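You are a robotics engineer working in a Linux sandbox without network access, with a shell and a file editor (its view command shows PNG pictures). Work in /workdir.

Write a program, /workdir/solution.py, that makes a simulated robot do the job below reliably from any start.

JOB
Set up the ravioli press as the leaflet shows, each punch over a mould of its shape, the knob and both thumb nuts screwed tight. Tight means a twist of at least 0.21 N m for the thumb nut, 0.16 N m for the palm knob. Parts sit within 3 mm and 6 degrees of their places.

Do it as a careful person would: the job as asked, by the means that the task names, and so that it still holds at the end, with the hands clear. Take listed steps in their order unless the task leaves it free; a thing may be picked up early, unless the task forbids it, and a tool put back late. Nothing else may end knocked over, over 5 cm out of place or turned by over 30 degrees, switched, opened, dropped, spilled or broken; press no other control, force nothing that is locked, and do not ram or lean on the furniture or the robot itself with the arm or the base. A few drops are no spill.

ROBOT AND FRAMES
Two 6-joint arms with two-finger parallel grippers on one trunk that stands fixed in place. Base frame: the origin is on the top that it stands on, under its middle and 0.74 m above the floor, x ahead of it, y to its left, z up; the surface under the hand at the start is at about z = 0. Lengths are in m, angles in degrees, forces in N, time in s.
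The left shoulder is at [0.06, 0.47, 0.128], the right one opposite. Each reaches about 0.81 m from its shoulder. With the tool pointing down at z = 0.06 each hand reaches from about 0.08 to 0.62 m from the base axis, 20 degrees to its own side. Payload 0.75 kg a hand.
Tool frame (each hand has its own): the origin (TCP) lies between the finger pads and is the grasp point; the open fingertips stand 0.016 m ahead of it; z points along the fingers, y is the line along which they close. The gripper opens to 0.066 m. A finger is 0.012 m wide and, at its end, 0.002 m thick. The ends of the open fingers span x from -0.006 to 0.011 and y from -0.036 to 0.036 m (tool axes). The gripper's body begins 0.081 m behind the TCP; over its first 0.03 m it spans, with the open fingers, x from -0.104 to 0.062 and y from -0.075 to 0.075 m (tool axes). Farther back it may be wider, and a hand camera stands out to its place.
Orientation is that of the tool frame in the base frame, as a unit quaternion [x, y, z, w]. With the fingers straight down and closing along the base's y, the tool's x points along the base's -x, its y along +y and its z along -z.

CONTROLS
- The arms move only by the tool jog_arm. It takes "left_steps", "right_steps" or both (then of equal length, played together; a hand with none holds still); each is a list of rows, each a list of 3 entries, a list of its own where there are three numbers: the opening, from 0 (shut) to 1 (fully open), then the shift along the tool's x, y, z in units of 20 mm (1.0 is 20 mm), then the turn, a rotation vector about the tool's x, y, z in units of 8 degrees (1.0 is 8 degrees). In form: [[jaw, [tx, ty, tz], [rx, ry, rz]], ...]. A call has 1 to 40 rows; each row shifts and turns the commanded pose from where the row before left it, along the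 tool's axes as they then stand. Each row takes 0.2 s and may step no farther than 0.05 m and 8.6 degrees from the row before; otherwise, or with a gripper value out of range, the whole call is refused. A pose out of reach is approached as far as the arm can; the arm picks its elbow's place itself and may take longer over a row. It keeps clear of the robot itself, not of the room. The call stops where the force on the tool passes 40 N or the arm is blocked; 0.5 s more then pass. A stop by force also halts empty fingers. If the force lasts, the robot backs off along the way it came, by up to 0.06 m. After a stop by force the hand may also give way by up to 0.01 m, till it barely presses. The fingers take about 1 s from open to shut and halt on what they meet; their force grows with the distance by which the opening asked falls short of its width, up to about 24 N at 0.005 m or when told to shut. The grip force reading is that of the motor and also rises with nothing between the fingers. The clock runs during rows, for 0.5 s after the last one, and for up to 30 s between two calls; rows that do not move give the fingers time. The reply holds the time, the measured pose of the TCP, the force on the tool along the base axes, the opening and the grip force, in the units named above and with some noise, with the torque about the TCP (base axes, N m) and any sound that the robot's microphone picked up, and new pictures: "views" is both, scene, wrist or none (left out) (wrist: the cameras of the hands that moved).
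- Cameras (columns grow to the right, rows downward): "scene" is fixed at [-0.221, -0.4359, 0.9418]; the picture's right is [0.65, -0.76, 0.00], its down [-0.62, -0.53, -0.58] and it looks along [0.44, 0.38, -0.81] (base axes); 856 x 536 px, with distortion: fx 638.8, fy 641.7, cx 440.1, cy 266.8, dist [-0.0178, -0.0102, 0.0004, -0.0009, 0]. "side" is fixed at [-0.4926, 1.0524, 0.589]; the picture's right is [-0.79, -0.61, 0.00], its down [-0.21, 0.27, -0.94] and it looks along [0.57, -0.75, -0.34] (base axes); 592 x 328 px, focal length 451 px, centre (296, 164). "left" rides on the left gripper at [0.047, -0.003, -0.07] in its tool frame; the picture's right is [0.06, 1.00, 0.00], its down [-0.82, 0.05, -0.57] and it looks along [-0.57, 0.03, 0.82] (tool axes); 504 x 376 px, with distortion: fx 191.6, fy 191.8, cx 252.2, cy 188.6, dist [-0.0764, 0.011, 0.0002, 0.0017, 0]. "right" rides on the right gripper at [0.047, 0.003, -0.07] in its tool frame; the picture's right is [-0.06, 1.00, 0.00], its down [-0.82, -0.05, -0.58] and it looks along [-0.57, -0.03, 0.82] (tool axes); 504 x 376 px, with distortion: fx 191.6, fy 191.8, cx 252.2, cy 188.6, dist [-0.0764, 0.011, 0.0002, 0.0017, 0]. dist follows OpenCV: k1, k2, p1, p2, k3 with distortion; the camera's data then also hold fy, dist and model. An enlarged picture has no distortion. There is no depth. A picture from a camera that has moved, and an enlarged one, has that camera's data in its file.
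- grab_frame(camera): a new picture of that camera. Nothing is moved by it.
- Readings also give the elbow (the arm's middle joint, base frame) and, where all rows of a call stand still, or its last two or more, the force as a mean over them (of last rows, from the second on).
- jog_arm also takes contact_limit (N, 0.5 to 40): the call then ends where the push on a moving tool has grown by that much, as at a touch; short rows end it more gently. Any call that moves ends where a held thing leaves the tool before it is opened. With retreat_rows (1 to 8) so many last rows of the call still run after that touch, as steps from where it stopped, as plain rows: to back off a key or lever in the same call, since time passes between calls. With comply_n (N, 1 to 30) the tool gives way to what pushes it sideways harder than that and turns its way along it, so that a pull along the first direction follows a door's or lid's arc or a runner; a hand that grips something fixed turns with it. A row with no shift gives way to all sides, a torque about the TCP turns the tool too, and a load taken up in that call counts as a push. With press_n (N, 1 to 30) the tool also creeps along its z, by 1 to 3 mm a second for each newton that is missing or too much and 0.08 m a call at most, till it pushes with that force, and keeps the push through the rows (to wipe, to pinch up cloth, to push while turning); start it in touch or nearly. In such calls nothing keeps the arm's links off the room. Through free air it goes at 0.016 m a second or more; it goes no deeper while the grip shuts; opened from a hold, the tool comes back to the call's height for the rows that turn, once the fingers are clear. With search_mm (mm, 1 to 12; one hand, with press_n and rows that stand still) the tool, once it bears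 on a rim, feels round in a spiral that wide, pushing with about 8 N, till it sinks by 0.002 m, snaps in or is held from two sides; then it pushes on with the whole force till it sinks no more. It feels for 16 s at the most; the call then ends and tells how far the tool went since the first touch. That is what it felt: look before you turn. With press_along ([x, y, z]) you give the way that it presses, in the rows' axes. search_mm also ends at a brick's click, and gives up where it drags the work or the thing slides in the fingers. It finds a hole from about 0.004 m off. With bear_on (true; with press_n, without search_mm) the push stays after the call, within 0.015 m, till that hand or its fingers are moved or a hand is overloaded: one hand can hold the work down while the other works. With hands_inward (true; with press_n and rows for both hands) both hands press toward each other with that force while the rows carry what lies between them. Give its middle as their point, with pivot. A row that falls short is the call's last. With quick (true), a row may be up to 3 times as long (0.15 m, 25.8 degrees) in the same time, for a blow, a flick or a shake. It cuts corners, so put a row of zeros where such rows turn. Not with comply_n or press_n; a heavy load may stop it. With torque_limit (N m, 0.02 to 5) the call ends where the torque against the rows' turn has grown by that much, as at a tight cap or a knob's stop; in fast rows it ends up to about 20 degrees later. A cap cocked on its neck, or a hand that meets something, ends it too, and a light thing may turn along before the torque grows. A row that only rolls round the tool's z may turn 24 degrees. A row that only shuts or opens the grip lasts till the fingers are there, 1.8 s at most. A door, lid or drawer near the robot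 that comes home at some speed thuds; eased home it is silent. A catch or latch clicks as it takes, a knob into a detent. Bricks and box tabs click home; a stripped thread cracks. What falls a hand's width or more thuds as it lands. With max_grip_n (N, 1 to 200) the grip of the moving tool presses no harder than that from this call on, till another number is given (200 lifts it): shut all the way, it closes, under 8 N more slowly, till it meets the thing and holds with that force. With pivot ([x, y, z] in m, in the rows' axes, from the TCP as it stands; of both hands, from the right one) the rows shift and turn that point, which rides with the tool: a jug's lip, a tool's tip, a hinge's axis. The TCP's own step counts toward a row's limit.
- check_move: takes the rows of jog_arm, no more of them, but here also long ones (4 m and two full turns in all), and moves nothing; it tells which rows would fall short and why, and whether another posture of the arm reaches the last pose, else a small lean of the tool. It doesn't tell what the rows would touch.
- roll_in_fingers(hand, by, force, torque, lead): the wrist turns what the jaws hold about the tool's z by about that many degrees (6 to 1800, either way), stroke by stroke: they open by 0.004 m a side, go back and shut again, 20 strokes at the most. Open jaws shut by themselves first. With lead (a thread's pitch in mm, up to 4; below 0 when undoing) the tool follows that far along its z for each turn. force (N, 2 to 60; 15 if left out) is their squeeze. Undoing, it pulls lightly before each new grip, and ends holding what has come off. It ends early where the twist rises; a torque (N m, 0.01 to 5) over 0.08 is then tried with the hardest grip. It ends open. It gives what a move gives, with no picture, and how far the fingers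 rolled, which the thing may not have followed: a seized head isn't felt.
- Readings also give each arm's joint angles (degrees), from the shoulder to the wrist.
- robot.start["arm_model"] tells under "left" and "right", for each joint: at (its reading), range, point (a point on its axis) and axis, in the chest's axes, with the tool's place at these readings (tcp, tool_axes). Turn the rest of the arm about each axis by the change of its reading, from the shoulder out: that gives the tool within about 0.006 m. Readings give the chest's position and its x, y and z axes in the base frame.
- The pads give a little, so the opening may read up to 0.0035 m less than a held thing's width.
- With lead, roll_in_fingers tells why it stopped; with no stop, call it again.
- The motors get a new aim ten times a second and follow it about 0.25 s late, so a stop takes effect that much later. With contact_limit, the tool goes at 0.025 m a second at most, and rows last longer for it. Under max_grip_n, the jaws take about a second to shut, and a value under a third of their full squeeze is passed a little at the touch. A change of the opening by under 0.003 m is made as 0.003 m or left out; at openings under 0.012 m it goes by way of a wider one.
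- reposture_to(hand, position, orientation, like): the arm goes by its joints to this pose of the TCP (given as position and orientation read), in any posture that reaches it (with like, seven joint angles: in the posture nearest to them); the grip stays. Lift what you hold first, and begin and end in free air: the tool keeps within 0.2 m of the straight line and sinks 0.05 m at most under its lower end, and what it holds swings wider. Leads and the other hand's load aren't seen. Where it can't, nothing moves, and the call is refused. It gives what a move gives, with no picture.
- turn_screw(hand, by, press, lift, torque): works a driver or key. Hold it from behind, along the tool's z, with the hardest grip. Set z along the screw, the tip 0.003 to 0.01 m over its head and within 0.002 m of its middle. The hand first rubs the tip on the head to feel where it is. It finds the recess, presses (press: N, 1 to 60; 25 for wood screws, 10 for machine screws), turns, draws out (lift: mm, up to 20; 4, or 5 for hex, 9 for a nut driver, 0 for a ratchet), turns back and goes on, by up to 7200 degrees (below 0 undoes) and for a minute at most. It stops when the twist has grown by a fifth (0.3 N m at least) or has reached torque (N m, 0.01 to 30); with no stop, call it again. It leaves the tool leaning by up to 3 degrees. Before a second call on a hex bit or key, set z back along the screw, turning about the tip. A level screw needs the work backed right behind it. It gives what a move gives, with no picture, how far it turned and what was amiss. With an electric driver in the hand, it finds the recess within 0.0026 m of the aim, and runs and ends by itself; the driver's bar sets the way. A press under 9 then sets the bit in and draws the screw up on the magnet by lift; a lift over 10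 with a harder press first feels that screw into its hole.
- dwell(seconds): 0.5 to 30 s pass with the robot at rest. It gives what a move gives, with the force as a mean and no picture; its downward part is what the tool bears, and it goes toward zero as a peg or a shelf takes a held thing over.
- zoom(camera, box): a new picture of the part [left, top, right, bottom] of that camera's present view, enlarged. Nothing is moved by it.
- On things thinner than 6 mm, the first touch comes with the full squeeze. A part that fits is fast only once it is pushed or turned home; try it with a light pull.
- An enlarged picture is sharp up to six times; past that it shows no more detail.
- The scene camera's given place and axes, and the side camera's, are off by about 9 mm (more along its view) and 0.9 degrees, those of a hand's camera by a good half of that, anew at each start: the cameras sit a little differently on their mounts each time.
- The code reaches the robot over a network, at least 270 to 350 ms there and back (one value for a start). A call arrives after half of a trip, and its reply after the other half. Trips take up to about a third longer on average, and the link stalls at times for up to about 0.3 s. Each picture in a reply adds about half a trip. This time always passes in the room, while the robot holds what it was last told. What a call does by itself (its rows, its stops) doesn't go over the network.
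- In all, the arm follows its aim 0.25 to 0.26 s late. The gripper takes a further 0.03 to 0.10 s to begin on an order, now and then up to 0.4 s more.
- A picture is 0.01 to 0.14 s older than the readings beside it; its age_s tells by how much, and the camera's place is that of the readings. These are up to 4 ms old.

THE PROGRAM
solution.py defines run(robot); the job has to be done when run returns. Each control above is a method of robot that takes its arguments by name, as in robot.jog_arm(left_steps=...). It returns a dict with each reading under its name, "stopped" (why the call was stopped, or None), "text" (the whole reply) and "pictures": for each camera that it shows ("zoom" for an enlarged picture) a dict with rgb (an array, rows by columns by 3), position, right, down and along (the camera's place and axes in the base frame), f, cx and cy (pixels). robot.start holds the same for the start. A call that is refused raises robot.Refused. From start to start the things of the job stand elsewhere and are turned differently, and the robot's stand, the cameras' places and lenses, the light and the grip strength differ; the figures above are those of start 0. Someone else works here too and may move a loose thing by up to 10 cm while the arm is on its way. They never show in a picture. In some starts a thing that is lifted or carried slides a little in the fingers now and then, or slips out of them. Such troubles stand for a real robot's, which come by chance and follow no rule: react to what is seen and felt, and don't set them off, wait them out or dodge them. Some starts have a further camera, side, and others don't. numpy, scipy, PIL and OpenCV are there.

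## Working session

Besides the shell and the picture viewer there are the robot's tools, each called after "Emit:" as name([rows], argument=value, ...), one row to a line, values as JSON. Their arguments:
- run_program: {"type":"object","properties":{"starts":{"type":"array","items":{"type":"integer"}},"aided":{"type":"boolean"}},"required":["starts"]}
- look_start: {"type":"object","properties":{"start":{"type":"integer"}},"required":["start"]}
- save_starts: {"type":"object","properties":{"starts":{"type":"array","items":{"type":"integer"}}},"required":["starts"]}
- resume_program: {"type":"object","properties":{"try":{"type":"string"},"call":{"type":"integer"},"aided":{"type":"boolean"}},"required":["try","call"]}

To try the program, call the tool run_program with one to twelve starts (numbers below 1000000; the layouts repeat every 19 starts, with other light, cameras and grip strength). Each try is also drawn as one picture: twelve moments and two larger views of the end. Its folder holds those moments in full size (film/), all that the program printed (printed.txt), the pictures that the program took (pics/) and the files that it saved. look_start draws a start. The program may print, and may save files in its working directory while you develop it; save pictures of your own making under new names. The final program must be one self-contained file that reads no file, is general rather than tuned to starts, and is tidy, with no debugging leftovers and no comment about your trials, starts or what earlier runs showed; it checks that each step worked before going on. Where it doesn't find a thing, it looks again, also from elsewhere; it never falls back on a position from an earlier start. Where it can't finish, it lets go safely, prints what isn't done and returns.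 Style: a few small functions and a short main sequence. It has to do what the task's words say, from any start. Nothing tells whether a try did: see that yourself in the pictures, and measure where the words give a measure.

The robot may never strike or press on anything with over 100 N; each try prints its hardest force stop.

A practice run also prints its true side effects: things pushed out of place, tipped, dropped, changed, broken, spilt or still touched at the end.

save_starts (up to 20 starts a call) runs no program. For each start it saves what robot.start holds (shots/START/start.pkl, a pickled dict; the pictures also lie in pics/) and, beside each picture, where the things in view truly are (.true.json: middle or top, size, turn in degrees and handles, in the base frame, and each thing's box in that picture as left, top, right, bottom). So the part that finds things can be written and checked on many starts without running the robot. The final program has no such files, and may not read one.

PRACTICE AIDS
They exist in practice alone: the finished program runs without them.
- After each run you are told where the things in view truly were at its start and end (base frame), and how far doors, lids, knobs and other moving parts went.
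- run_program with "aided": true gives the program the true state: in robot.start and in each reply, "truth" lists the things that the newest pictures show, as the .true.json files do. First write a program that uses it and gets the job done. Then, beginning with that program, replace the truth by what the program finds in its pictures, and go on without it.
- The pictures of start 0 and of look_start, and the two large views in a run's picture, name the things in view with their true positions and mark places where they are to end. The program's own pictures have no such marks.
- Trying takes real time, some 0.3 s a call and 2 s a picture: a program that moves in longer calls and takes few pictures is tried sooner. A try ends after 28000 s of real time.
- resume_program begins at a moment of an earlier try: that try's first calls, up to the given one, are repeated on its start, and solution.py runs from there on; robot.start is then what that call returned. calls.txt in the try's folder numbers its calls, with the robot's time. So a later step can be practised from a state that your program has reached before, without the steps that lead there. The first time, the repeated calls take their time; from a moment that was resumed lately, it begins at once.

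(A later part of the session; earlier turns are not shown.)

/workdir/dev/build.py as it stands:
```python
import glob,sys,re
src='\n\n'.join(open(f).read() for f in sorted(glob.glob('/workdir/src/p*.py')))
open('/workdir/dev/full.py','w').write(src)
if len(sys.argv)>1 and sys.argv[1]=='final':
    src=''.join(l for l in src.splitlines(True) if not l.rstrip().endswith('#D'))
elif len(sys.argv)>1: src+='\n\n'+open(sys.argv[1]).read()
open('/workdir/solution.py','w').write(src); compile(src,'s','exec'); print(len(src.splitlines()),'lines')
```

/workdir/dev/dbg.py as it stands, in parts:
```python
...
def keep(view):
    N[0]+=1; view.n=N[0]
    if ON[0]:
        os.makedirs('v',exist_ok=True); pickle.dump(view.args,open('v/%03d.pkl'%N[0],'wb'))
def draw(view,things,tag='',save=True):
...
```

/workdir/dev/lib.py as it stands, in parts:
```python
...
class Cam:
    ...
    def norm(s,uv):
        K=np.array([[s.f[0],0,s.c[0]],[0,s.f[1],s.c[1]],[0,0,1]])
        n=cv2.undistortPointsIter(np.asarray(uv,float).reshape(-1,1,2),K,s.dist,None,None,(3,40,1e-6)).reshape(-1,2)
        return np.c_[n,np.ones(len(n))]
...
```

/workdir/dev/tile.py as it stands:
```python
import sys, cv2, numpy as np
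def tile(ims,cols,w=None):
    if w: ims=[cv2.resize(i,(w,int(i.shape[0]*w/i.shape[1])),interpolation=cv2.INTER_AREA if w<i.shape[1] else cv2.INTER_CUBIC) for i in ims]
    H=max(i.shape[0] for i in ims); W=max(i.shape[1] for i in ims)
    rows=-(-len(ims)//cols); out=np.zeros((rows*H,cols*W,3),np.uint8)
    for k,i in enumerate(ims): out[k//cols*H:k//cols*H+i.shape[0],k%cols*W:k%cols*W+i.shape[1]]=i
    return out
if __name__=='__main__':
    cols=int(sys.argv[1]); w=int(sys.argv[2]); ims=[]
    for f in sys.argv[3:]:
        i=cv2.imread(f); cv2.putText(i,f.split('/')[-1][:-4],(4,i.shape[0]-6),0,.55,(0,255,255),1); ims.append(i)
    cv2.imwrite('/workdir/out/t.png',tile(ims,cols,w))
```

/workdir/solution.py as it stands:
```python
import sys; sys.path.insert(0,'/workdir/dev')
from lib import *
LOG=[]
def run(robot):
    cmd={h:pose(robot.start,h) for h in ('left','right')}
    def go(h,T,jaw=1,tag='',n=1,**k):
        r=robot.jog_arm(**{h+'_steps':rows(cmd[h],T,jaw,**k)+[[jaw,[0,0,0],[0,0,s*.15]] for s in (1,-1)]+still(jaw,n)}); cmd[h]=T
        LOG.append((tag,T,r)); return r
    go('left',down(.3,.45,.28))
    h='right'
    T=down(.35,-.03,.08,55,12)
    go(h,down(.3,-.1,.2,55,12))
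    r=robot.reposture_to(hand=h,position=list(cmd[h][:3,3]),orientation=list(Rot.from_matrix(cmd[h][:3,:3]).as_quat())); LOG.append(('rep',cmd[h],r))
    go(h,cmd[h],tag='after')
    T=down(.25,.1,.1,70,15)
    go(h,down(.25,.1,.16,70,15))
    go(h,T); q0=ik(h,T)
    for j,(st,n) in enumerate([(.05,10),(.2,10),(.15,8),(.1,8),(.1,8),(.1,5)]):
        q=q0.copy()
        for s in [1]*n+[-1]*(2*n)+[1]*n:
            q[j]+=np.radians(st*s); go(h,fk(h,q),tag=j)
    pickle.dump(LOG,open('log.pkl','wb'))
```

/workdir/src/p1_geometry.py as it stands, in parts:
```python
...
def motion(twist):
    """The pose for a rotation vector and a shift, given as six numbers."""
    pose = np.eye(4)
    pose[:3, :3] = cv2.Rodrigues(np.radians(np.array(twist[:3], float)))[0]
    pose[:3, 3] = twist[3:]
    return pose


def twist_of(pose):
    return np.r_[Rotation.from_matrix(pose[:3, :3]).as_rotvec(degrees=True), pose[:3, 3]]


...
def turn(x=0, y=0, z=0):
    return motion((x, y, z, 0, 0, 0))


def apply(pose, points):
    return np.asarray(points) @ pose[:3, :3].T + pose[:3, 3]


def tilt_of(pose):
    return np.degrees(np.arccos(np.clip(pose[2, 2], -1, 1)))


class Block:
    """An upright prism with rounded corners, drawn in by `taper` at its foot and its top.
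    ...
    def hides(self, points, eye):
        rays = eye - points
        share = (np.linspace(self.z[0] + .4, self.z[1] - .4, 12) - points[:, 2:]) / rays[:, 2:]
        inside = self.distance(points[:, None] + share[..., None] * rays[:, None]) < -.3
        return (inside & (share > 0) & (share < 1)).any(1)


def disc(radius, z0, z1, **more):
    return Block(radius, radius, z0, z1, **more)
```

```bash
cd /workdir && cat > src/p2_things.py <<'E'
# ---------------------------------------------------------------- the things on the bench

# symmetry: the turn after which it looks the same (0 if round); tilts: the ways it can lie;
# pinch: how high the fingertips take it; width: how thick it is there.
Kind = namedtuple('Kind', 'name colour symmetry tilts pinch width blocks')

ROUND_ROW = [(31, y) for y in (-62, 0, 62)]
SQUARE_ROW = [(-31, y) for y in (-62, 0, 62)]
POSTS = [(0, -113), (0, 113)]

PRESS = Kind('press', 'red', 360, [0], None, None, [
    Block((67, 134), 3, 12, 24), Block((68, 135), 3, 0, 12),
    *[disc(22.4, 24, 24, middle=place) for place in ROUND_ROW],
    *[Block(21.4, .5, 24, 24, place) for place in SQUARE_ROW],
    *[disc(6, 24, 96, middle=place) for place in POSTS],
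    *[disc(4, 101, 117, middle=place) for place in POSTS]])
ROUND_MOULD = Kind('round mould', 'gold', 0, [0, 90, 180], 14, 44, [
    disc(22, 2, 20), disc(15.4, 20, 20), disc(22, 0, 2, taper=(1, 0))])
SQUARE_MOULD = Kind('square mould', 'gold', 90, [0, 90, 180], 14, 42, [
    Block(21, .5, 2, 20), Block(14.4, .5, 20, 20), Block(21, 1.5, 0, 2, taper=(1, 0))])
SPRING = Kind('spring', 'steel', 0, [0, 90], 38, 19, [disc(9.5, 0, 50)])
CARRIER = Kind('carrier', 'blue', 360, [0], 13, 8, [
    Block((56, 128), 6, 0, 10), Block((4, 70), .5, 10, 21),
    *[disc(14.4, 10, 10, middle=place) for place in ROUND_ROW],
    *[Block(13.4, .5, 10, 10, place) for place in SQUARE_ROW],
    *[disc(12, 10, 22, middle=place) for place in POSTS],
    *[disc(6.4, 22, 22, middle=place) for place in POSTS]])
ROUND_PUNCH = Kind('round punch', 'white', 0, [0, 74, 180], 31, 38, [
    disc(19, 26, 38), disc(14, 6, 26), disc(14, 0, 6, taper=(3, 0))])
SQUARE_PUNCH = Kind('square punch', 'white', 90, [0, 74, 180], 31, 36, [
    Block(18, .5, 26, 38), Block(13, .5, 6, 26), Block(13, 3.5, 0, 6, taper=(3, 0))])
PLATE = Kind('top plate', 'steel', 180, [0], 12, 28, [
    Block((52, 128), 8, 0, 5), disc(14, 5, 25), disc(5, 25, 37),
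    *[disc(6.4, 5, 5, middle=place) for place in POSTS]])
NUT = Kind('thumb nut', 'black', 0, [0, 90], 6, 28.6, [disc(14.3, 0, 16), disc(4.3, 16, 16)])
KNOB = Kind('knob', 'black', 0, [0, 90, 180], 23, 44, [
    disc(22, 19, 31), disc(14, 0, 19), disc(22, 31, 40, taper=(0, 5))])
RACK = Kind('rack', 'grey', 180, [0], None, None, [Block((60.5, 92), 4, 0, 28)])
TRAY = Kind('tray', 'red', 90, [0], None, None, [Block(92, 10, 0, 25)])
LEAFLET = Kind('leaflet', None, 360, [], None, None, [Block((100, 212), 1, 0, 297, (100, 0))])
MAST = Kind('mast', None, 0, [], None, None, [disc(30, 0, 700)])
MAST_FOOT = Kind('mast foot', None, 0, [], None, None, [disc(55, 0, 100, taper=(0, 15))])
ARM_FOOT = Kind('arm foot', None, 0, [], None, None, [disc(112, 0, 8), disc(75, 8, 160)])


@dataclass(eq=False)
class Thing:
    kind: Kind
    pose: np.ndarray
    score: float = 0

    @property
    def hulls(self):
        return [apply(self.pose, np.vstack([block.foot, block.top]))
                for block in self.kind.blocks if block.z[1] > block.z[0]]

    @property
    def points(self):
        return np.vstack(self.hulls)

    @property
    def centre(self):
        return (self.points.min(0) + self.points.max(0)) / 2

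    @property
    def radius(self):
        return norm(self.points - self.centre, axis=1).max()

    def distance(self, points):
        points = apply(inv(self.pose), points)
        return np.min([block.distance(points) for block in self.kind.blocks
                       if block.z[1] > block.z[0]], axis=0)

    def edges(self, eye):
        """Points on the edges that the eye sees, and the edges' directions there."""
        eye = apply(inv(self.pose), eye)
        points, directions = map(np.vstack, zip(*[block.edges(eye) for block in self.kind.blocks]))
        seen = ~np.any([block.hides(points, eye) for block in self.kind.blocks
                        if block.z[1] > block.z[0]], axis=0)
        return apply(self.pose, points[seen]), directions[seen] @ self.pose[:3, :3].T


def lying(kind, x, y, yaw, tilt=0):
    """The thing as it would rest on the bench with its centre over (x, y)."""
    thing = Thing(kind, turn(y=tilt))
    rest = at(-thing.centre[0], 0, -thing.points[:, 2].min()) @ thing.pose
    return Thing(kind, at(x, y) @ turn(z=yaw) @ rest)


def frustum(first, second, count):
    """A lattice of points between two rectangles, each given as (x0, x1, y0, y1, z)."""
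    return np.array([(x, y, z) for x0, x1, y0, y1, z in np.linspace(first, second, count[2])
                     for x, y in product(np.linspace(x0, x1, count[0]), np.linspace(y0, y1, count[1]))])


FINGER = np.vstack([frustum((-1.5, 8.5, 0, 2, 16), (-22, 24, 2, 21, -36), (3, 2, 10)),
                    frustum((-25, 25, 3, 22, -44), (-25, 25, 3, 22, -72), (5, 2, 3))])
PALM = np.vstack([frustum((-25, 25, -75, 75, -81), (-25, 25, -75, 75, -115), (4, 11, 2)),
                  frustum((-100, -50, -24, 24, -95), (-108, -50, -24, 24, -150), (4, 4, 2)),
                  frustum((40, 66, -14, 14, -66), (40, 66, -14, 14, -95), (3, 3, 2)),
                  frustum((-35, 35, -35, 35, -150), (-35, 35, -35, 35, -230), (2, 2, 3))])


def fingers(width):
    return [(FINGER + (0, width / 2, 0)) * (1, side, 1) for side in (1, -1)]


def clearance(points, things):
    return min(thing.distance(points).min() for thing in things)
E
cat > src/p3_vision.py <<'E'
# ---------------------------------------------------------------- seeing

class View:
    """An enlarged picture of a hand camera, with the pose that the camera truly had."""

    def __init__(self, picture, pose, covers):
        self.args = picture, pose, covers; dbg.keep(self)  #D
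        self.rgb = picture['rgb'].astype(np.float32)
        self.lab = cv2.GaussianBlur(cv2.cvtColor(self.rgb / 255, cv2.COLOR_RGB2Lab), (0, 0), .7)
        self.focal, self.centre = picture['f'], np.array([picture['cx'], picture['cy']])
        self.pose, self.eye = pose, pose[:3, 3]
        self.blind = np.ones(self.rgb.shape[:2], np.float32)
        self.blind[3:-3, 3:-3] = 0
        self.ignore(covers)

    def project(self, points):
        local = (points - self.eye) @ self.pose[:3, :3]
        return local[..., :2] / np.maximum(local[..., 2:], 5) * self.focal + self.centre

    def ground(self, pixel, z):
        ray = self.pose[:3, :3] @ np.r_[(pixel - self.centre) / self.focal, 1]
        return self.eye + ray * (z - self.eye[2]) / ray[2]

    def outline(self, hulls):
        mask = np.zeros_like(self.blind)
        for hull in hulls:
            cv2.fillConvexPoly(mask, cv2.convexHull(self.project(hull).astype(np.int32)), 1)
        return mask

    def ignore(self, hulls):
        margin = 2 * round(self.focal / 80) + 1
        self.blind = np.maximum(self.blind, cv2.dilate(self.outline(hulls), np.ones((margin, margin))))

    def nearest_edges(self, pixels, normals, reach):
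        """How far along each normal the picture has an edge, and how clear it is (0 to 1)."""
        steps = np.arange(-reach - 1, reach + 1.01, .5)
        line = pixels[:, None] + steps[:, None] * normals[:, None]
        profile = sum(sample(self.lab, line + normals[:, None, ::-1] * (aside, -aside))
                      for aside in (-1.5, 0, 1.5)) / 3
        slope = norm(profile[:, 2:] - profile[:, :-2], axis=2)
        before, here, after, steps = slope[:, :-2], slope[:, 1:-1], slope[:, 2:], steps[2:-2]
        merit = (here >= before) * (here > after) * np.sqrt(here) * np.exp(-(steps / reach) ** 2)
        best = np.arange(len(merit)), merit.argmax(1)
        between = (before - after)[best] / 4 / np.minimum((before - 2 * here + after)[best], -1e-6)
        found = merit[best] > 0
        return steps[best[1]] + between * found, np.clip(here[best] / 3 - .3, 0, 1) * found


def sample(image, pixels):
    pixels = np.array(pixels - .5, np.float32, ndmin=3)
    return cv2.remap(image, pixels, None, cv2.INTER_LINEAR, borderMode=cv2.BORDER_REPLICATE)


def fit(view, thing, doubt, reaches=(8, 5, 3, 2, 2)):
    """Moves a thing, within the doubt about its pose, until its edges lie on the picture's.

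    Its score is then the share of its edges that were found.
    """
    doubt, pivot, moved = np.array(doubt, float), at(*thing.centre), np.zeros(6)
    nudges = [pivot @ motion(twist) @ inv(pivot) for twist in np.diag(doubt) / 1000]
    fitted = thing
    for reach in reaches:
        points, directions = fitted.edges(view.eye)
        pixels = view.project(points)
        normals = (view.project(points + directions / 100) - pixels)[:, ::-1] * (1, -1)
        normals /= norm(normals, axis=1)[:, None] + 1e-12
        offsets, weights = view.nearest_edges(pixels, normals, reach)
        seen = sample(view.blind, pixels)[0] == 0
        effect = 1000 * np.array([((view.project(apply(nudge, points)) - pixels) * normals).sum(1)
                                  for nudge in nudges])
        misses = offsets
        for scale in np.maximum(reach / 2 * .7 ** np.arange(8), max(.4, reach / 8)):
            weighted = effect * seen * weights / (1 + (misses / scale) ** 2) ** 2
            step = np.linalg.solve(weighted @ effect.T + np.eye(6), weighted @ offsets - moved)
            misses = offsets - step @ effect
        moved += step
        score = (seen & (weights > .3) & (abs(misses) < 1)).sum() / max(seen.sum(), .4 * len(seen))
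        fitted = Thing(thing.kind, pivot @ motion(moved * doubt) @ inv(pivot) @ thing.pose, score)
    return fitted


def colours(view):
    red, green, blue = np.moveaxis(cv2.GaussianBlur(view.rgb, (0, 0), 1) + 4, 2, 0)
    return {'red': (red > 1.8 * green) & (blue > .7 * green)}


def guesses(view, votes, kind, pixel):
    """For each way to lie, the pose near a pixel in which the outline covers most votes."""
    for tilt in kind.tilts:
        first = lying(kind, 0, 0, 0, tilt)
        middle, cell = view.ground(pixel, first.centre[2]), first.radius / 24
        grid = middle + cell * np.dstack([*np.mgrid[-56:56, -56:56][::-1], np.zeros((112, 112))])
        patch, rated = sample(votes, view.project(grid)), []
        for yaw in range(0, 360 if tilt % 180 else max(kind.symmetry, 1), 4 if cell > 3 else 10):
            thing, shape = Thing(kind, at(*middle[:2]) @ turn(z=yaw) @ first.pose), np.zeros((64, 64), np.float32)
            for hull in thing.hulls:
                cast = view.eye + (hull - view.eye) * (middle - view.eye)[2] / (hull - view.eye)[:, 2:]
                cv2.fillConvexPoly(shape, cv2.convexHull(((cast - middle)[:, :2] / cell + 32.5).astype(np.int32)), 1)
            _, cover, _, corner = cv2.minMaxLoc(cv2.matchTemplate(patch, shape, cv2.TM_CCORR))
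            rated.append((cover, yaw, at(*(np.array(corner) - 24) * cell) @ thing.pose))
        yield Thing(kind, max(rated)[2])
        if kind.symmetry == 360:
            yield Thing(kind, max(rated)[2] @ turn(z=180))
E
cat > src/p4_arm.py <<'E'
# ---------------------------------------------------------------- the arms

UPPER_ARM, FOREARM, HAND = 305.85, 300, 199.75
REACH = 600
OPEN = 66
DOWN = turn(y=180)
GAZE = np.array([-.14, 0, .99])  # in the tool: the middle of what the camera sees past the fingers


def forward(joints):
    """The tool's pose from the shoulder."""
    waist, shoulder, elbow, forearm, wrist, roll = joints
    return (turn(z=waist) @ turn(y=shoulder) @ at(z=UPPER_ARM) @ turn(y=elbow) @ at(z=FOREARM)
            @ turn(z=forearm) @ turn(y=wrist) @ turn(z=roll) @ at(z=HAND))


def inverse(pose):
    """The joint angles for a pose from the shoulder, or for the nearest one in reach."""
    x, y, z = pose[:3, 3] - HAND * pose[:3, 2]
    span = np.clip(norm((x, y, z)), 50, REACH)
    elbow = np.arccos((span ** 2 - UPPER_ARM ** 2 - FOREARM ** 2) / (2 * UPPER_ARM * FOREARM))
    shoulder = (np.arctan2(np.hypot(x, y), z)
                - np.arctan2(FOREARM * np.sin(elbow), UPPER_ARM + FOREARM * np.cos(elbow)))
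    waist, shoulder, elbow = np.degrees([np.arctan2(y, x), shoulder, elbow])
    rest = turn(y=-shoulder - elbow) @ turn(z=-waist) @ pose
    return np.r_[waist, shoulder, elbow, np.degrees(np.arctan2(rest[1, 2], rest[0, 2])),
                 tilt_of(rest), np.degrees(np.arctan2(rest[2, 1], -rest[2, 0]))]


def row(start, end, width):
    step = twist_of(inv(start) @ end)
    return [width / OPEN, list(step[3:] / 20), list(step[:3] / 8)]


def camera_pose(picture):
    axes = Rotation.from_matrix(np.array([picture['right'], picture['down'], picture['along']]).T)
    return motion(np.r_[axes.as_rotvec(degrees=True), np.array(picture['position']) * 1000])


class Arm:
    """One arm. `joints` and `aim` are as its motors read them; poses are as they truly are."""

    def __init__(self, robot, hand):
        self.robot, self.hand = robot, hand
        self.side = 1 if hand == 'left' else -1
        self.shoulder = at(60, 470 * self.side, 128)
        self.errors = np.zeros(15)  # of the six joints, the shoulder's place and the camera's pose
        self.sightings = []
        self.note(robot.start)
        self.lens = robot.start['pictures'][hand]
        self.mount = inv(self.reading) @ camera_pose(self.lens)
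        self.aim, self.opening = self.joints, OPEN

    def note(self, reply):
        self.reply = reply
        self.reading = motion(np.r_[Rotation.from_quat(reply[self.hand + '_orientation']).as_rotvec(degrees=True),
                                    np.array(reply[self.hand + '_position']) * 1000])
        self.joints = inverse(inv(self.shoulder) @ self.reading)
        self.width = reply[self.hand + '_gripper_width'] * 1000

    def pose_at(self, joints):
        return at(*self.errors[6:9]) @ self.shoulder @ forward(joints + self.errors[:6])

    def joints_for(self, pose):
        return inverse(inv(at(*self.errors[6:9]) @ self.shoulder) @ pose) - self.errors[:6]

    @property
    def pose(self):
        return self.pose_at(self.joints)

    def ease(self, pose):
        """By how many degrees the joints stay within their working range (negative: they don't)."""
        joints = self.joints_for(pose)
        return min(np.r_[joints - (-140, -60, 19, -100, 12, -165), (140, 80, 160, 100, 120, 165) - joints])

    def play(self, path, rest=0, **options):
        """Takes the aim through a list of joint angles."""
        poses = [forward(self.aim)]
        for joints in path:
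            count = 1
            while True:
                leg = [forward(between) for between in np.linspace(self.aim, joints, count + 1)]
                steps = np.array([twist_of(inv(a) @ b) for a, b in zip(leg, leg[1:])])
                excess = max(norm(steps[:, :3], axis=1).max() / 8.3, norm(steps[:, 3:], axis=1).max() / 35)
                if excess <= 1:
                    break
                count = int(count * excess) + 1
            poses, self.aim = poses + leg[1:], joints
        poses += poses[-1:] * rest
        rows = [row(a, b, self.opening) for a, b in zip(poses, poses[1:])]
        for first in range(0, len(rows), 40):
            self.note(self.robot.jog_arm(**{self.hand + '_steps': rows[first:first + 40]}, **options))

    def look(self, point, radius):
        """An enlarged picture of what lies around a point."""
        local = apply(inv(self.pose @ self.mount @ motion(self.errors[9:])), point)
        slope = local[:2] / local[2]
        size = np.array(self.lens['rgb'].shape[1::-1])
        middle = slope / (1 - self.lens['dist'][0] * slope @ slope) * self.lens['f'] + size / 2
        half = size / 2 * np.clip(2 * self.lens['f'] * radius * norm(local) / local[2] ** 2 / size[1], 1 / 6, 1)
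        middle = np.clip(middle, half, size - half)
        box = np.r_[middle - half, middle + half].round().astype(int).tolist()
        picture = self.robot.zoom(camera=self.hand, box=box)['pictures']['zoom']
        self.joints = inverse(inv(self.shoulder) @ camera_pose(picture) @ inv(self.mount))
        return View(picture, self.pose @ self.mount @ motion(self.errors[9:]),
                    [apply(self.pose, finger) for finger in fingers(self.width)])

    def viewpoint(self, point, distance, yaw=0, lean=0):
        """The most upright pose in reach from which the camera sees the point past the fingers."""
        x, y, _ = point - self.shoulder[:3, 3]
        for lean in range(lean, 70, 4):
            pose = (at(*point) @ turn(z=np.degrees(np.arctan2(y, x))) @ turn(y=-lean) @ turn(z=yaw)
                    @ DOWN @ at(*-self.mount[:3, 3] - distance * GAZE))
            if self.ease(pose) > 5:
                break
        return pose
E
cat > dev/t1.py <<'E'
def find_press(view):
    mask = colours(view)['red'] & (view.blind == 0)
    votes = (2 * mask - 1).astype(np.float32) * (1 - view.blind)
    _, _, stats, centres = cv2.connectedComponentsWithStats(mask.astype(np.uint8))
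    k = 1 + stats[1:, 4].argmax()
    return max((fit(view, g, (4, 4, 4, 20, 20, 20), (12, 10, 8, 6, 4, 3, 2, 2)) for g in guesses(view, votes, PRESS, centres[k])), key=lambda t: t.score)

def calibrate(arms, press):
    doubt = np.r_[[1.5] * 3, [3] * 3, [4] * 3, [.5] * 3, [4] * 3]
    def misfit(x):
        press.pose = at(*x[:2]) @ turn(z=x[2]); out = [x[3:]]
        for arm, errors in zip(arms, x[3:].reshape(2, -1)):
            arm.errors = errors * doubt
            for joints, seen in arm.sightings:
                out.append(twist_of(inv(press.pose) @ arm.pose_at(joints) @ arm.mount @ motion(arm.errors[9:]) @ seen) / np.repeat([.1, .3], 3))
        return np.concatenate(out)
    r = misfit(least_squares(misfit, np.r_[twist_of(press.pose)[[3, 4, 2]], arms[0].errors / doubt, arms[1].errors / doubt], method='lm', ftol=1e-4).x)
    dbg.log('cal', twist_of(press.pose)[[3, 4, 2]], abs(r[30:].reshape(-1, 6)).max(0) * np.repeat([.1, .3], 3))

def run(robot):
    robot = dbg.Spy(robot)
    arms = [Arm(robot, h) for h in ('left', 'right')]
    park = lambda arm: arm.play([arm.joints_for(at(300, 500 * arm.side, 280) @ DOWN)])
    park(arms[1]); press = Thing(PRESS, at(350, 50)); first = []
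    for arm in arms:
        for y, d, yaw, lean in ((0, 400, 50, 0), (30, 290, 0, 0), (40, 280, -110, 0), (0, 280, -40, 10), (40, 280, 130, 0), (0, 260, 60, 25), (0, 400, 40, 42)):
            p = apply(press.pose, (0, y * arm.side, 24))
            arm.play([arm.joints_for(arm.viewpoint(p, d, yaw * arm.side, lean))], rest=3)
            view = arm.look(press.centre, 170 if arm.sightings else 250)
            seen = find_press(view); dbg.draw(view, [seen], 'cal'); dbg.log(arm.hand, arm.joints, arm.pose[2,3], seen.score, twist_of(inv(press.pose) @ seen.pose))
            if seen.score > .65:
                arm.sightings.append((arm.joints, inv(view.pose) @ seen.pose)); calibrate(arms, press)
        dbg.log(arm.errors)
        for x, y in ((120, 150), (290, 150), (450, 150), (600, 380), (450, 420), (280, 420)):
            p = np.array([x, y * arm.side, 0])
            arm.play([arm.joints_for(arm.viewpoint(p, 350, -np.degrees(np.arctan2(p[1] - 470 * arm.side, x - 60)), -4))], rest=3)
            view = arm.look(p, 150); dbg.draw(view, [press], 'survey')
        park(arm)
    import pickle; pickle.dump((press.pose, [(a.errors, a.sightings, a.mount) for a in arms]), open('cal.pkl', 'wb'))
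E
python dev/build.py dev/t1.py
```

```text
476 lines
```

Emit:
run_program(starts=[1])

```text
start 1: the program ran to its end; ended at 108 s after 55 calls; force stops 0; side effects: none; picture: runs/009_start1/film.png
truly, at the start (base frame, m): round mould middle [0.426, -0.066, 0.01], turned -18.0 degrees; round punch middle [0.516, -0.32, 0.019], turned 166.0 degrees; round mould middle [0.357, -0.162, 0.01], turned -72.0 degrees; round punch middle [0.404, -0.333, 0.016], turned -63.0 degrees; round mould middle [0.188, 0.004, 0.01], turned -148.0 degrees; round punch middle [0.276, -0.028, 0.019], turned 101.0 degrees; square mould middle [0.274, -0.129, 0.01], turned -104.0 degrees; square punch middle [0.289, 0.053, 0.019], turned -151.0 degrees; square mould middle [0.567, -0.17, 0.01], turned 27.0 degrees; square punch middle [0.131, -0.079, 0.019], turned 18.0 degrees; square mould middle [0.124, -0.216, 0.01], turned -168.0 degrees; square punch middle [0.304, -0.242, 0.019], turned 162.0 degrees; punch carrier middle [0.308, 0.425, 0.011], turned 95.0 degrees; top plate middle [0.554, 0.499, 0.019], turned -38.0 degrees; coil spring middle [0.143, 0.24, 0.025], turned -32.0 degrees; coil spring middle [0.485, 0.143, 0.025], turned 134.0 degrees
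truly, at the end (base frame, m): round mould middle [0.426, -0.066, 0.01], turned -18.0 degrees; round punch middle [0.516, -0.32, 0.019], turned 166.0 degrees; round mould middle [0.357, -0.162, 0.01], turned -72.0 degrees; round punch middle [0.404, -0.333, 0.016], turned -63.0 degrees; round mould middle [0.188, 0.004, 0.01], turned -148.0 degrees; round punch middle [0.276, -0.028, 0.019], turned 101.0 degrees; square mould middle [0.274, -0.129, 0.01], turned -104.0 degrees; square punch middle [0.289, 0.053, 0.019], turned -151.0 degrees; square mould middle [0.567, -0.17, 0.01], turned 27.0 degrees; square punch middle [0.131, -0.079, 0.019], turned 18.0 degrees; square mould middle [0.124, -0.216, 0.01], turned -168.0 degrees; square punch middle [0.304, -0.242, 0.019], turned 162.0 degrees; punch carrier middle [0.308, 0.425, 0.011], turned 95.0 degrees; top plate middle [0.554, 0.499, 0.019], turned -38.0 degrees; coil spring middle [0.143, 0.24, 0.025], turned -32.0 degrees; coil spring middle [0.485, 0.143, 0.025], turned 134.0 degrees
```

```bash
cd /workdir && cat runs/009_start1/log.txt; python dev/tile.py 6 330 runs/009_start1/d/*.jpg
```

```text
[3 4s] left [-56.07  23.67  40.19   0.37 104.22 -50.38] 344.86 0.83 [ 1.13 -0.95  1.98 37.85 55.31 -0.94]
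[3 4s] cal [378.12  95.1    1.68] [0. 0. 0. 0. 0. 0.]
[5 6s] left [-47.1   36.5   40.1    1.34 103.52   0.64] 245.59 0.93 [ 0.65 -0.21 -0.17 -1.05  0.3  -0.44]
[5 6s] cal [375.44  91.72  -0.53] [0.02 0.02 0.05 0.03 0.   0.02]
[7 9s] left [-47.98  34.8   47.5    2.49  99.72 107.29] 221.04 0.90 [ 0.03 -0.08 -0.06  0.42  1.12 -0.14]
[7 9s] cal [375.63  91.88  -0.82] [0.01 0.02 0.07 0.01 0.03 0.09]
[9 12s] left [-50.45  26.45  60.84   2.67  84.63  38.08] 220.52 0.91 [ 0.04  0.61 -0.01 -0.17 -0.31 -0.19]
[9 12s] cal [375.84  91.74  -1.13] [0.15 0.4  0.07 0.11 0.13 0.17]
[11 16s] left [ -46.64   31.08   50.87    2.56   98.53 -131.45] 233.57 0.89 [-0.3   0.12  0.06 -0.12  0.18 -0.17]
[11 16s] cal [376.16  92.53  -0.86] [0.13 0.42 0.09 0.2  0.16 0.22]
[13 18s] left [-48.12   7.68  94.     1.41  54.87 -59.5 ] 190.00 0.77 [-0.05  0.14  0.11  0.67  0.05  0.5 ]
[13 18s] cal [375.95  93.37  -0.83] [0.1  0.39 0.08 0.26 0.15 0.26]
[15 21s] left [-51.33 -32.56 118.06   3.51  53.13 -43.45] 262.01 0.68 [-0.37 -0.33  0.13  1.01 -0.12 -0.02]
[15 21s] cal [375.99  93.35  -0.85] [0.3  0.41 0.11 0.48 0.24 0.24]
[15 21s] [ 0.    0.   -0.29 -2.3  -0.17  1.87  0.   -0.   -0.57 -0.25  0.28  0.23  2.44  0.06 -1.49]
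[30 36s] right [61.05 27.4  42.18 -0.13 86.48 50.38] 321.70 0.84 [  0.32   4.05  -2.05  -4.26   0.65 -12.92]
[30 37s] cal [383.81  98.98   0.18] [0.3  0.41 0.11 0.48 0.24 0.24]
[32 39s] right [57.18 40.41 38.89  2.65 81.88  2.38] 235.75 0.34 [ -0.18  -5.34   0.19  -2.39 -12.01  -1.62]
[34 42s] right [  58.02   44.9    32.16    2.56   88.25 -106.12] 226.56 0.85 [ -0.3    0.6    0.22 -11.15   2.05  -1.46]
[34 42s] cal [384.04  99.07   0.25] [0.3  0.41 0.11 0.48 0.24 0.24]
[36 44s] right [ 59.74  45.1   33.51   2.57  80.7  -36.61] 225.42 0.58 [ -0.83  -2.92 179.94  -0.39  -4.19   0.75]
[38 48s] right [ 57.01  44.09  37.44   2.73  85.66 132.53] 205.30 0.90 [ 0.2   0.09  0.02 -0.07  0.45 -0.82]
[38 48s] cal [382.8   98.14   0.06] [0.3  0.41 0.11 0.48 0.25 0.47]
[40 50s] right [57.65 41.69 48.2   3.47 68.89 61.52] 179.24 0.86 [ 0.09  0.19  0.1  -0.43  1.24  0.41]
[40 51s] cal [384.85  98.55   0.39] [0.3  0.4  0.1  0.48 0.24 0.56]
[42 53s] right [59.45  0.89 94.52  2.71 45.27 43.6 ] 255.51 0.51 [ 0.08 -0.68 -0.91 -3.56 -4.65  1.47]
[42 53s] [ 0.71 -0.65  0.82 -2.47 -2.13 -3.57 -0.84  1.66  1.    0.19 -0.04 -0.18  1.52 -0.94 -7.2 ]
```

View /workdir/out/t.png

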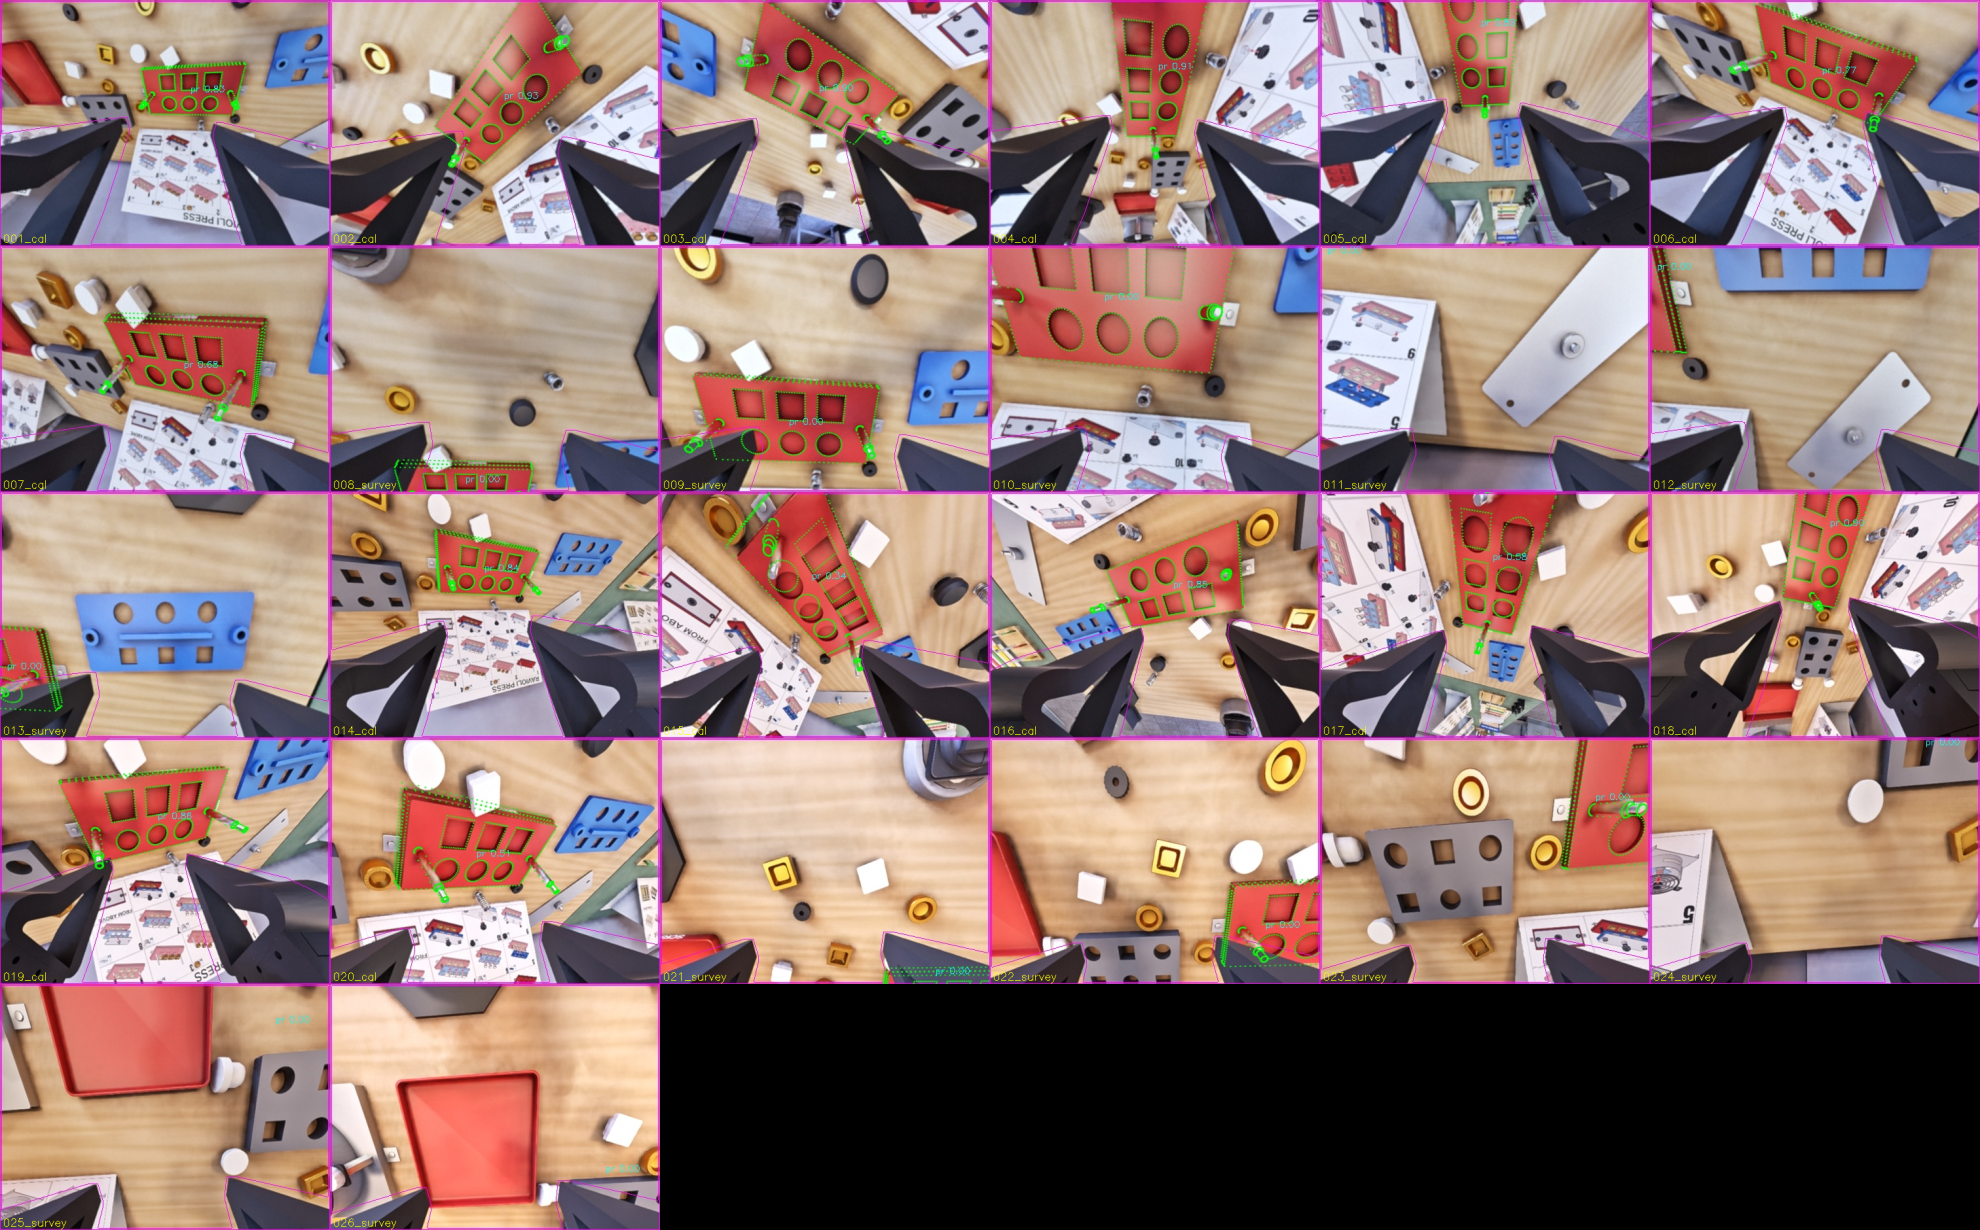

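```bash
cd /workdir && python - <<'E'
import re
f='src/p4_arm.py'; s=open(f).read()
a=s.index('    def look(self'); b=s.index("        picture = self.robot.zoom")
s=s[:a]+'''    def look(self, points, margin=15):
        """An enlarged picture that takes in the points and a margin round them."""
        local = apply(inv(self.camera(self.joints)), points)
        local = (local[:, None] + [(margin, margin, 0), (-margin, -margin, 0)]).reshape(-1, 3)
        slopes = np.clip(local[:, :2] / np.maximum(local[:, 2:], 5), -1.5, 1.5)
        slopes /= 1 - self.lens['dist'][0] * (slopes ** 2).sum(1, keepdims=True)
        size = np.array(self.lens['rgb'].shape[1::-1])
        pixels = np.clip(slopes * self.lens['f'] + size / 2, 0, size)
        half = size / 2 * max(*np.ptp(pixels, axis=0) / size, 1 / 5)
        middle = np.clip((pixels.min(0) + pixels.max(0)) / 2, half, size - half)
        box = np.r_[middle - half, middle + half].round().astype(int).tolist()
'''+s[b:]
s=s.replace('''        return View(picture, self.pose @ self.mount @ motion(self.errors[9:]),
''','''        return View(picture, self.camera(self.joints),
''').replace('''    @property
    def pose(self):''','''    def camera(self, joints):
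        return self.pose_at(joints) @ self.mount @ motion(self.errors[9:])

    @property
    def pose(self):''').replace('[-.14, 0, .99]','[-.2, 0, .98]')
open(f,'w').write(s)
f='dev/t1.py'; s=open(f).read()
s=s.replace('def find_press(view):','def find_press(view, press):').replace('for g in guesses(view, votes, PRESS, centres[k]))','for g in [press, *guesses(view, votes, PRESS, centres[k])])').replace('find_press(view);','find_press(view, press);')
s=s.replace('''            for joints, seen in arm.sightings:
                out.append(twist_of(inv(press.pose) @ arm.pose_at(joints) @ arm.mount @ motion(arm.errors[9:]) @ seen) / np.repeat([.1, .3], 3))
''','''            for joints, seen in arm.sightings:
                a, b = apply(inv(arm.camera(joints)) @ press.pose, MARKS), apply(seen, MARKS)
                out.append((a / a[:, 2:] - b / b[:, 2:])[:, :2].ravel() * 700)
''').replace("abs(r[30:].reshape(-1, 6)).max(0) * np.repeat([.1, .3], 3))","r[30:].reshape(-1, 16).std(1))")
s='MARKS = [(x, y, 24) for x, y in ROUND_ROW + SQUARE_ROW] + [(x, y, 60) for x, y in POSTS]\n'+s
s=s.replace("arm.look(press.centre, 170 if arm.sightings else 250)","arm.look(press.points, 15 if arm.sightings else 110)").replace("arm.look(p, 150)","arm.look([p], 170)")
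s=s.replace("((0, 400, 50, 0), (30, 290, 0, 0), (40, 280, -110, 0), (0, 280, -40, 10), (40, 280, 130, 0), (0, 260, 60, 25), (0, 400, 40, 42))","((0, 400, 50, 0), (20, 290, 15, 0), (0, 280, -120, 0), (20, 280, -50, 10), (0, 280, 120, 0), (0, 260, 55, 22), (0, 400, 40, 36))")
open(f,'w').write(s)
E
python dev/build.py dev/t1.py
```

```text
483 lines
```

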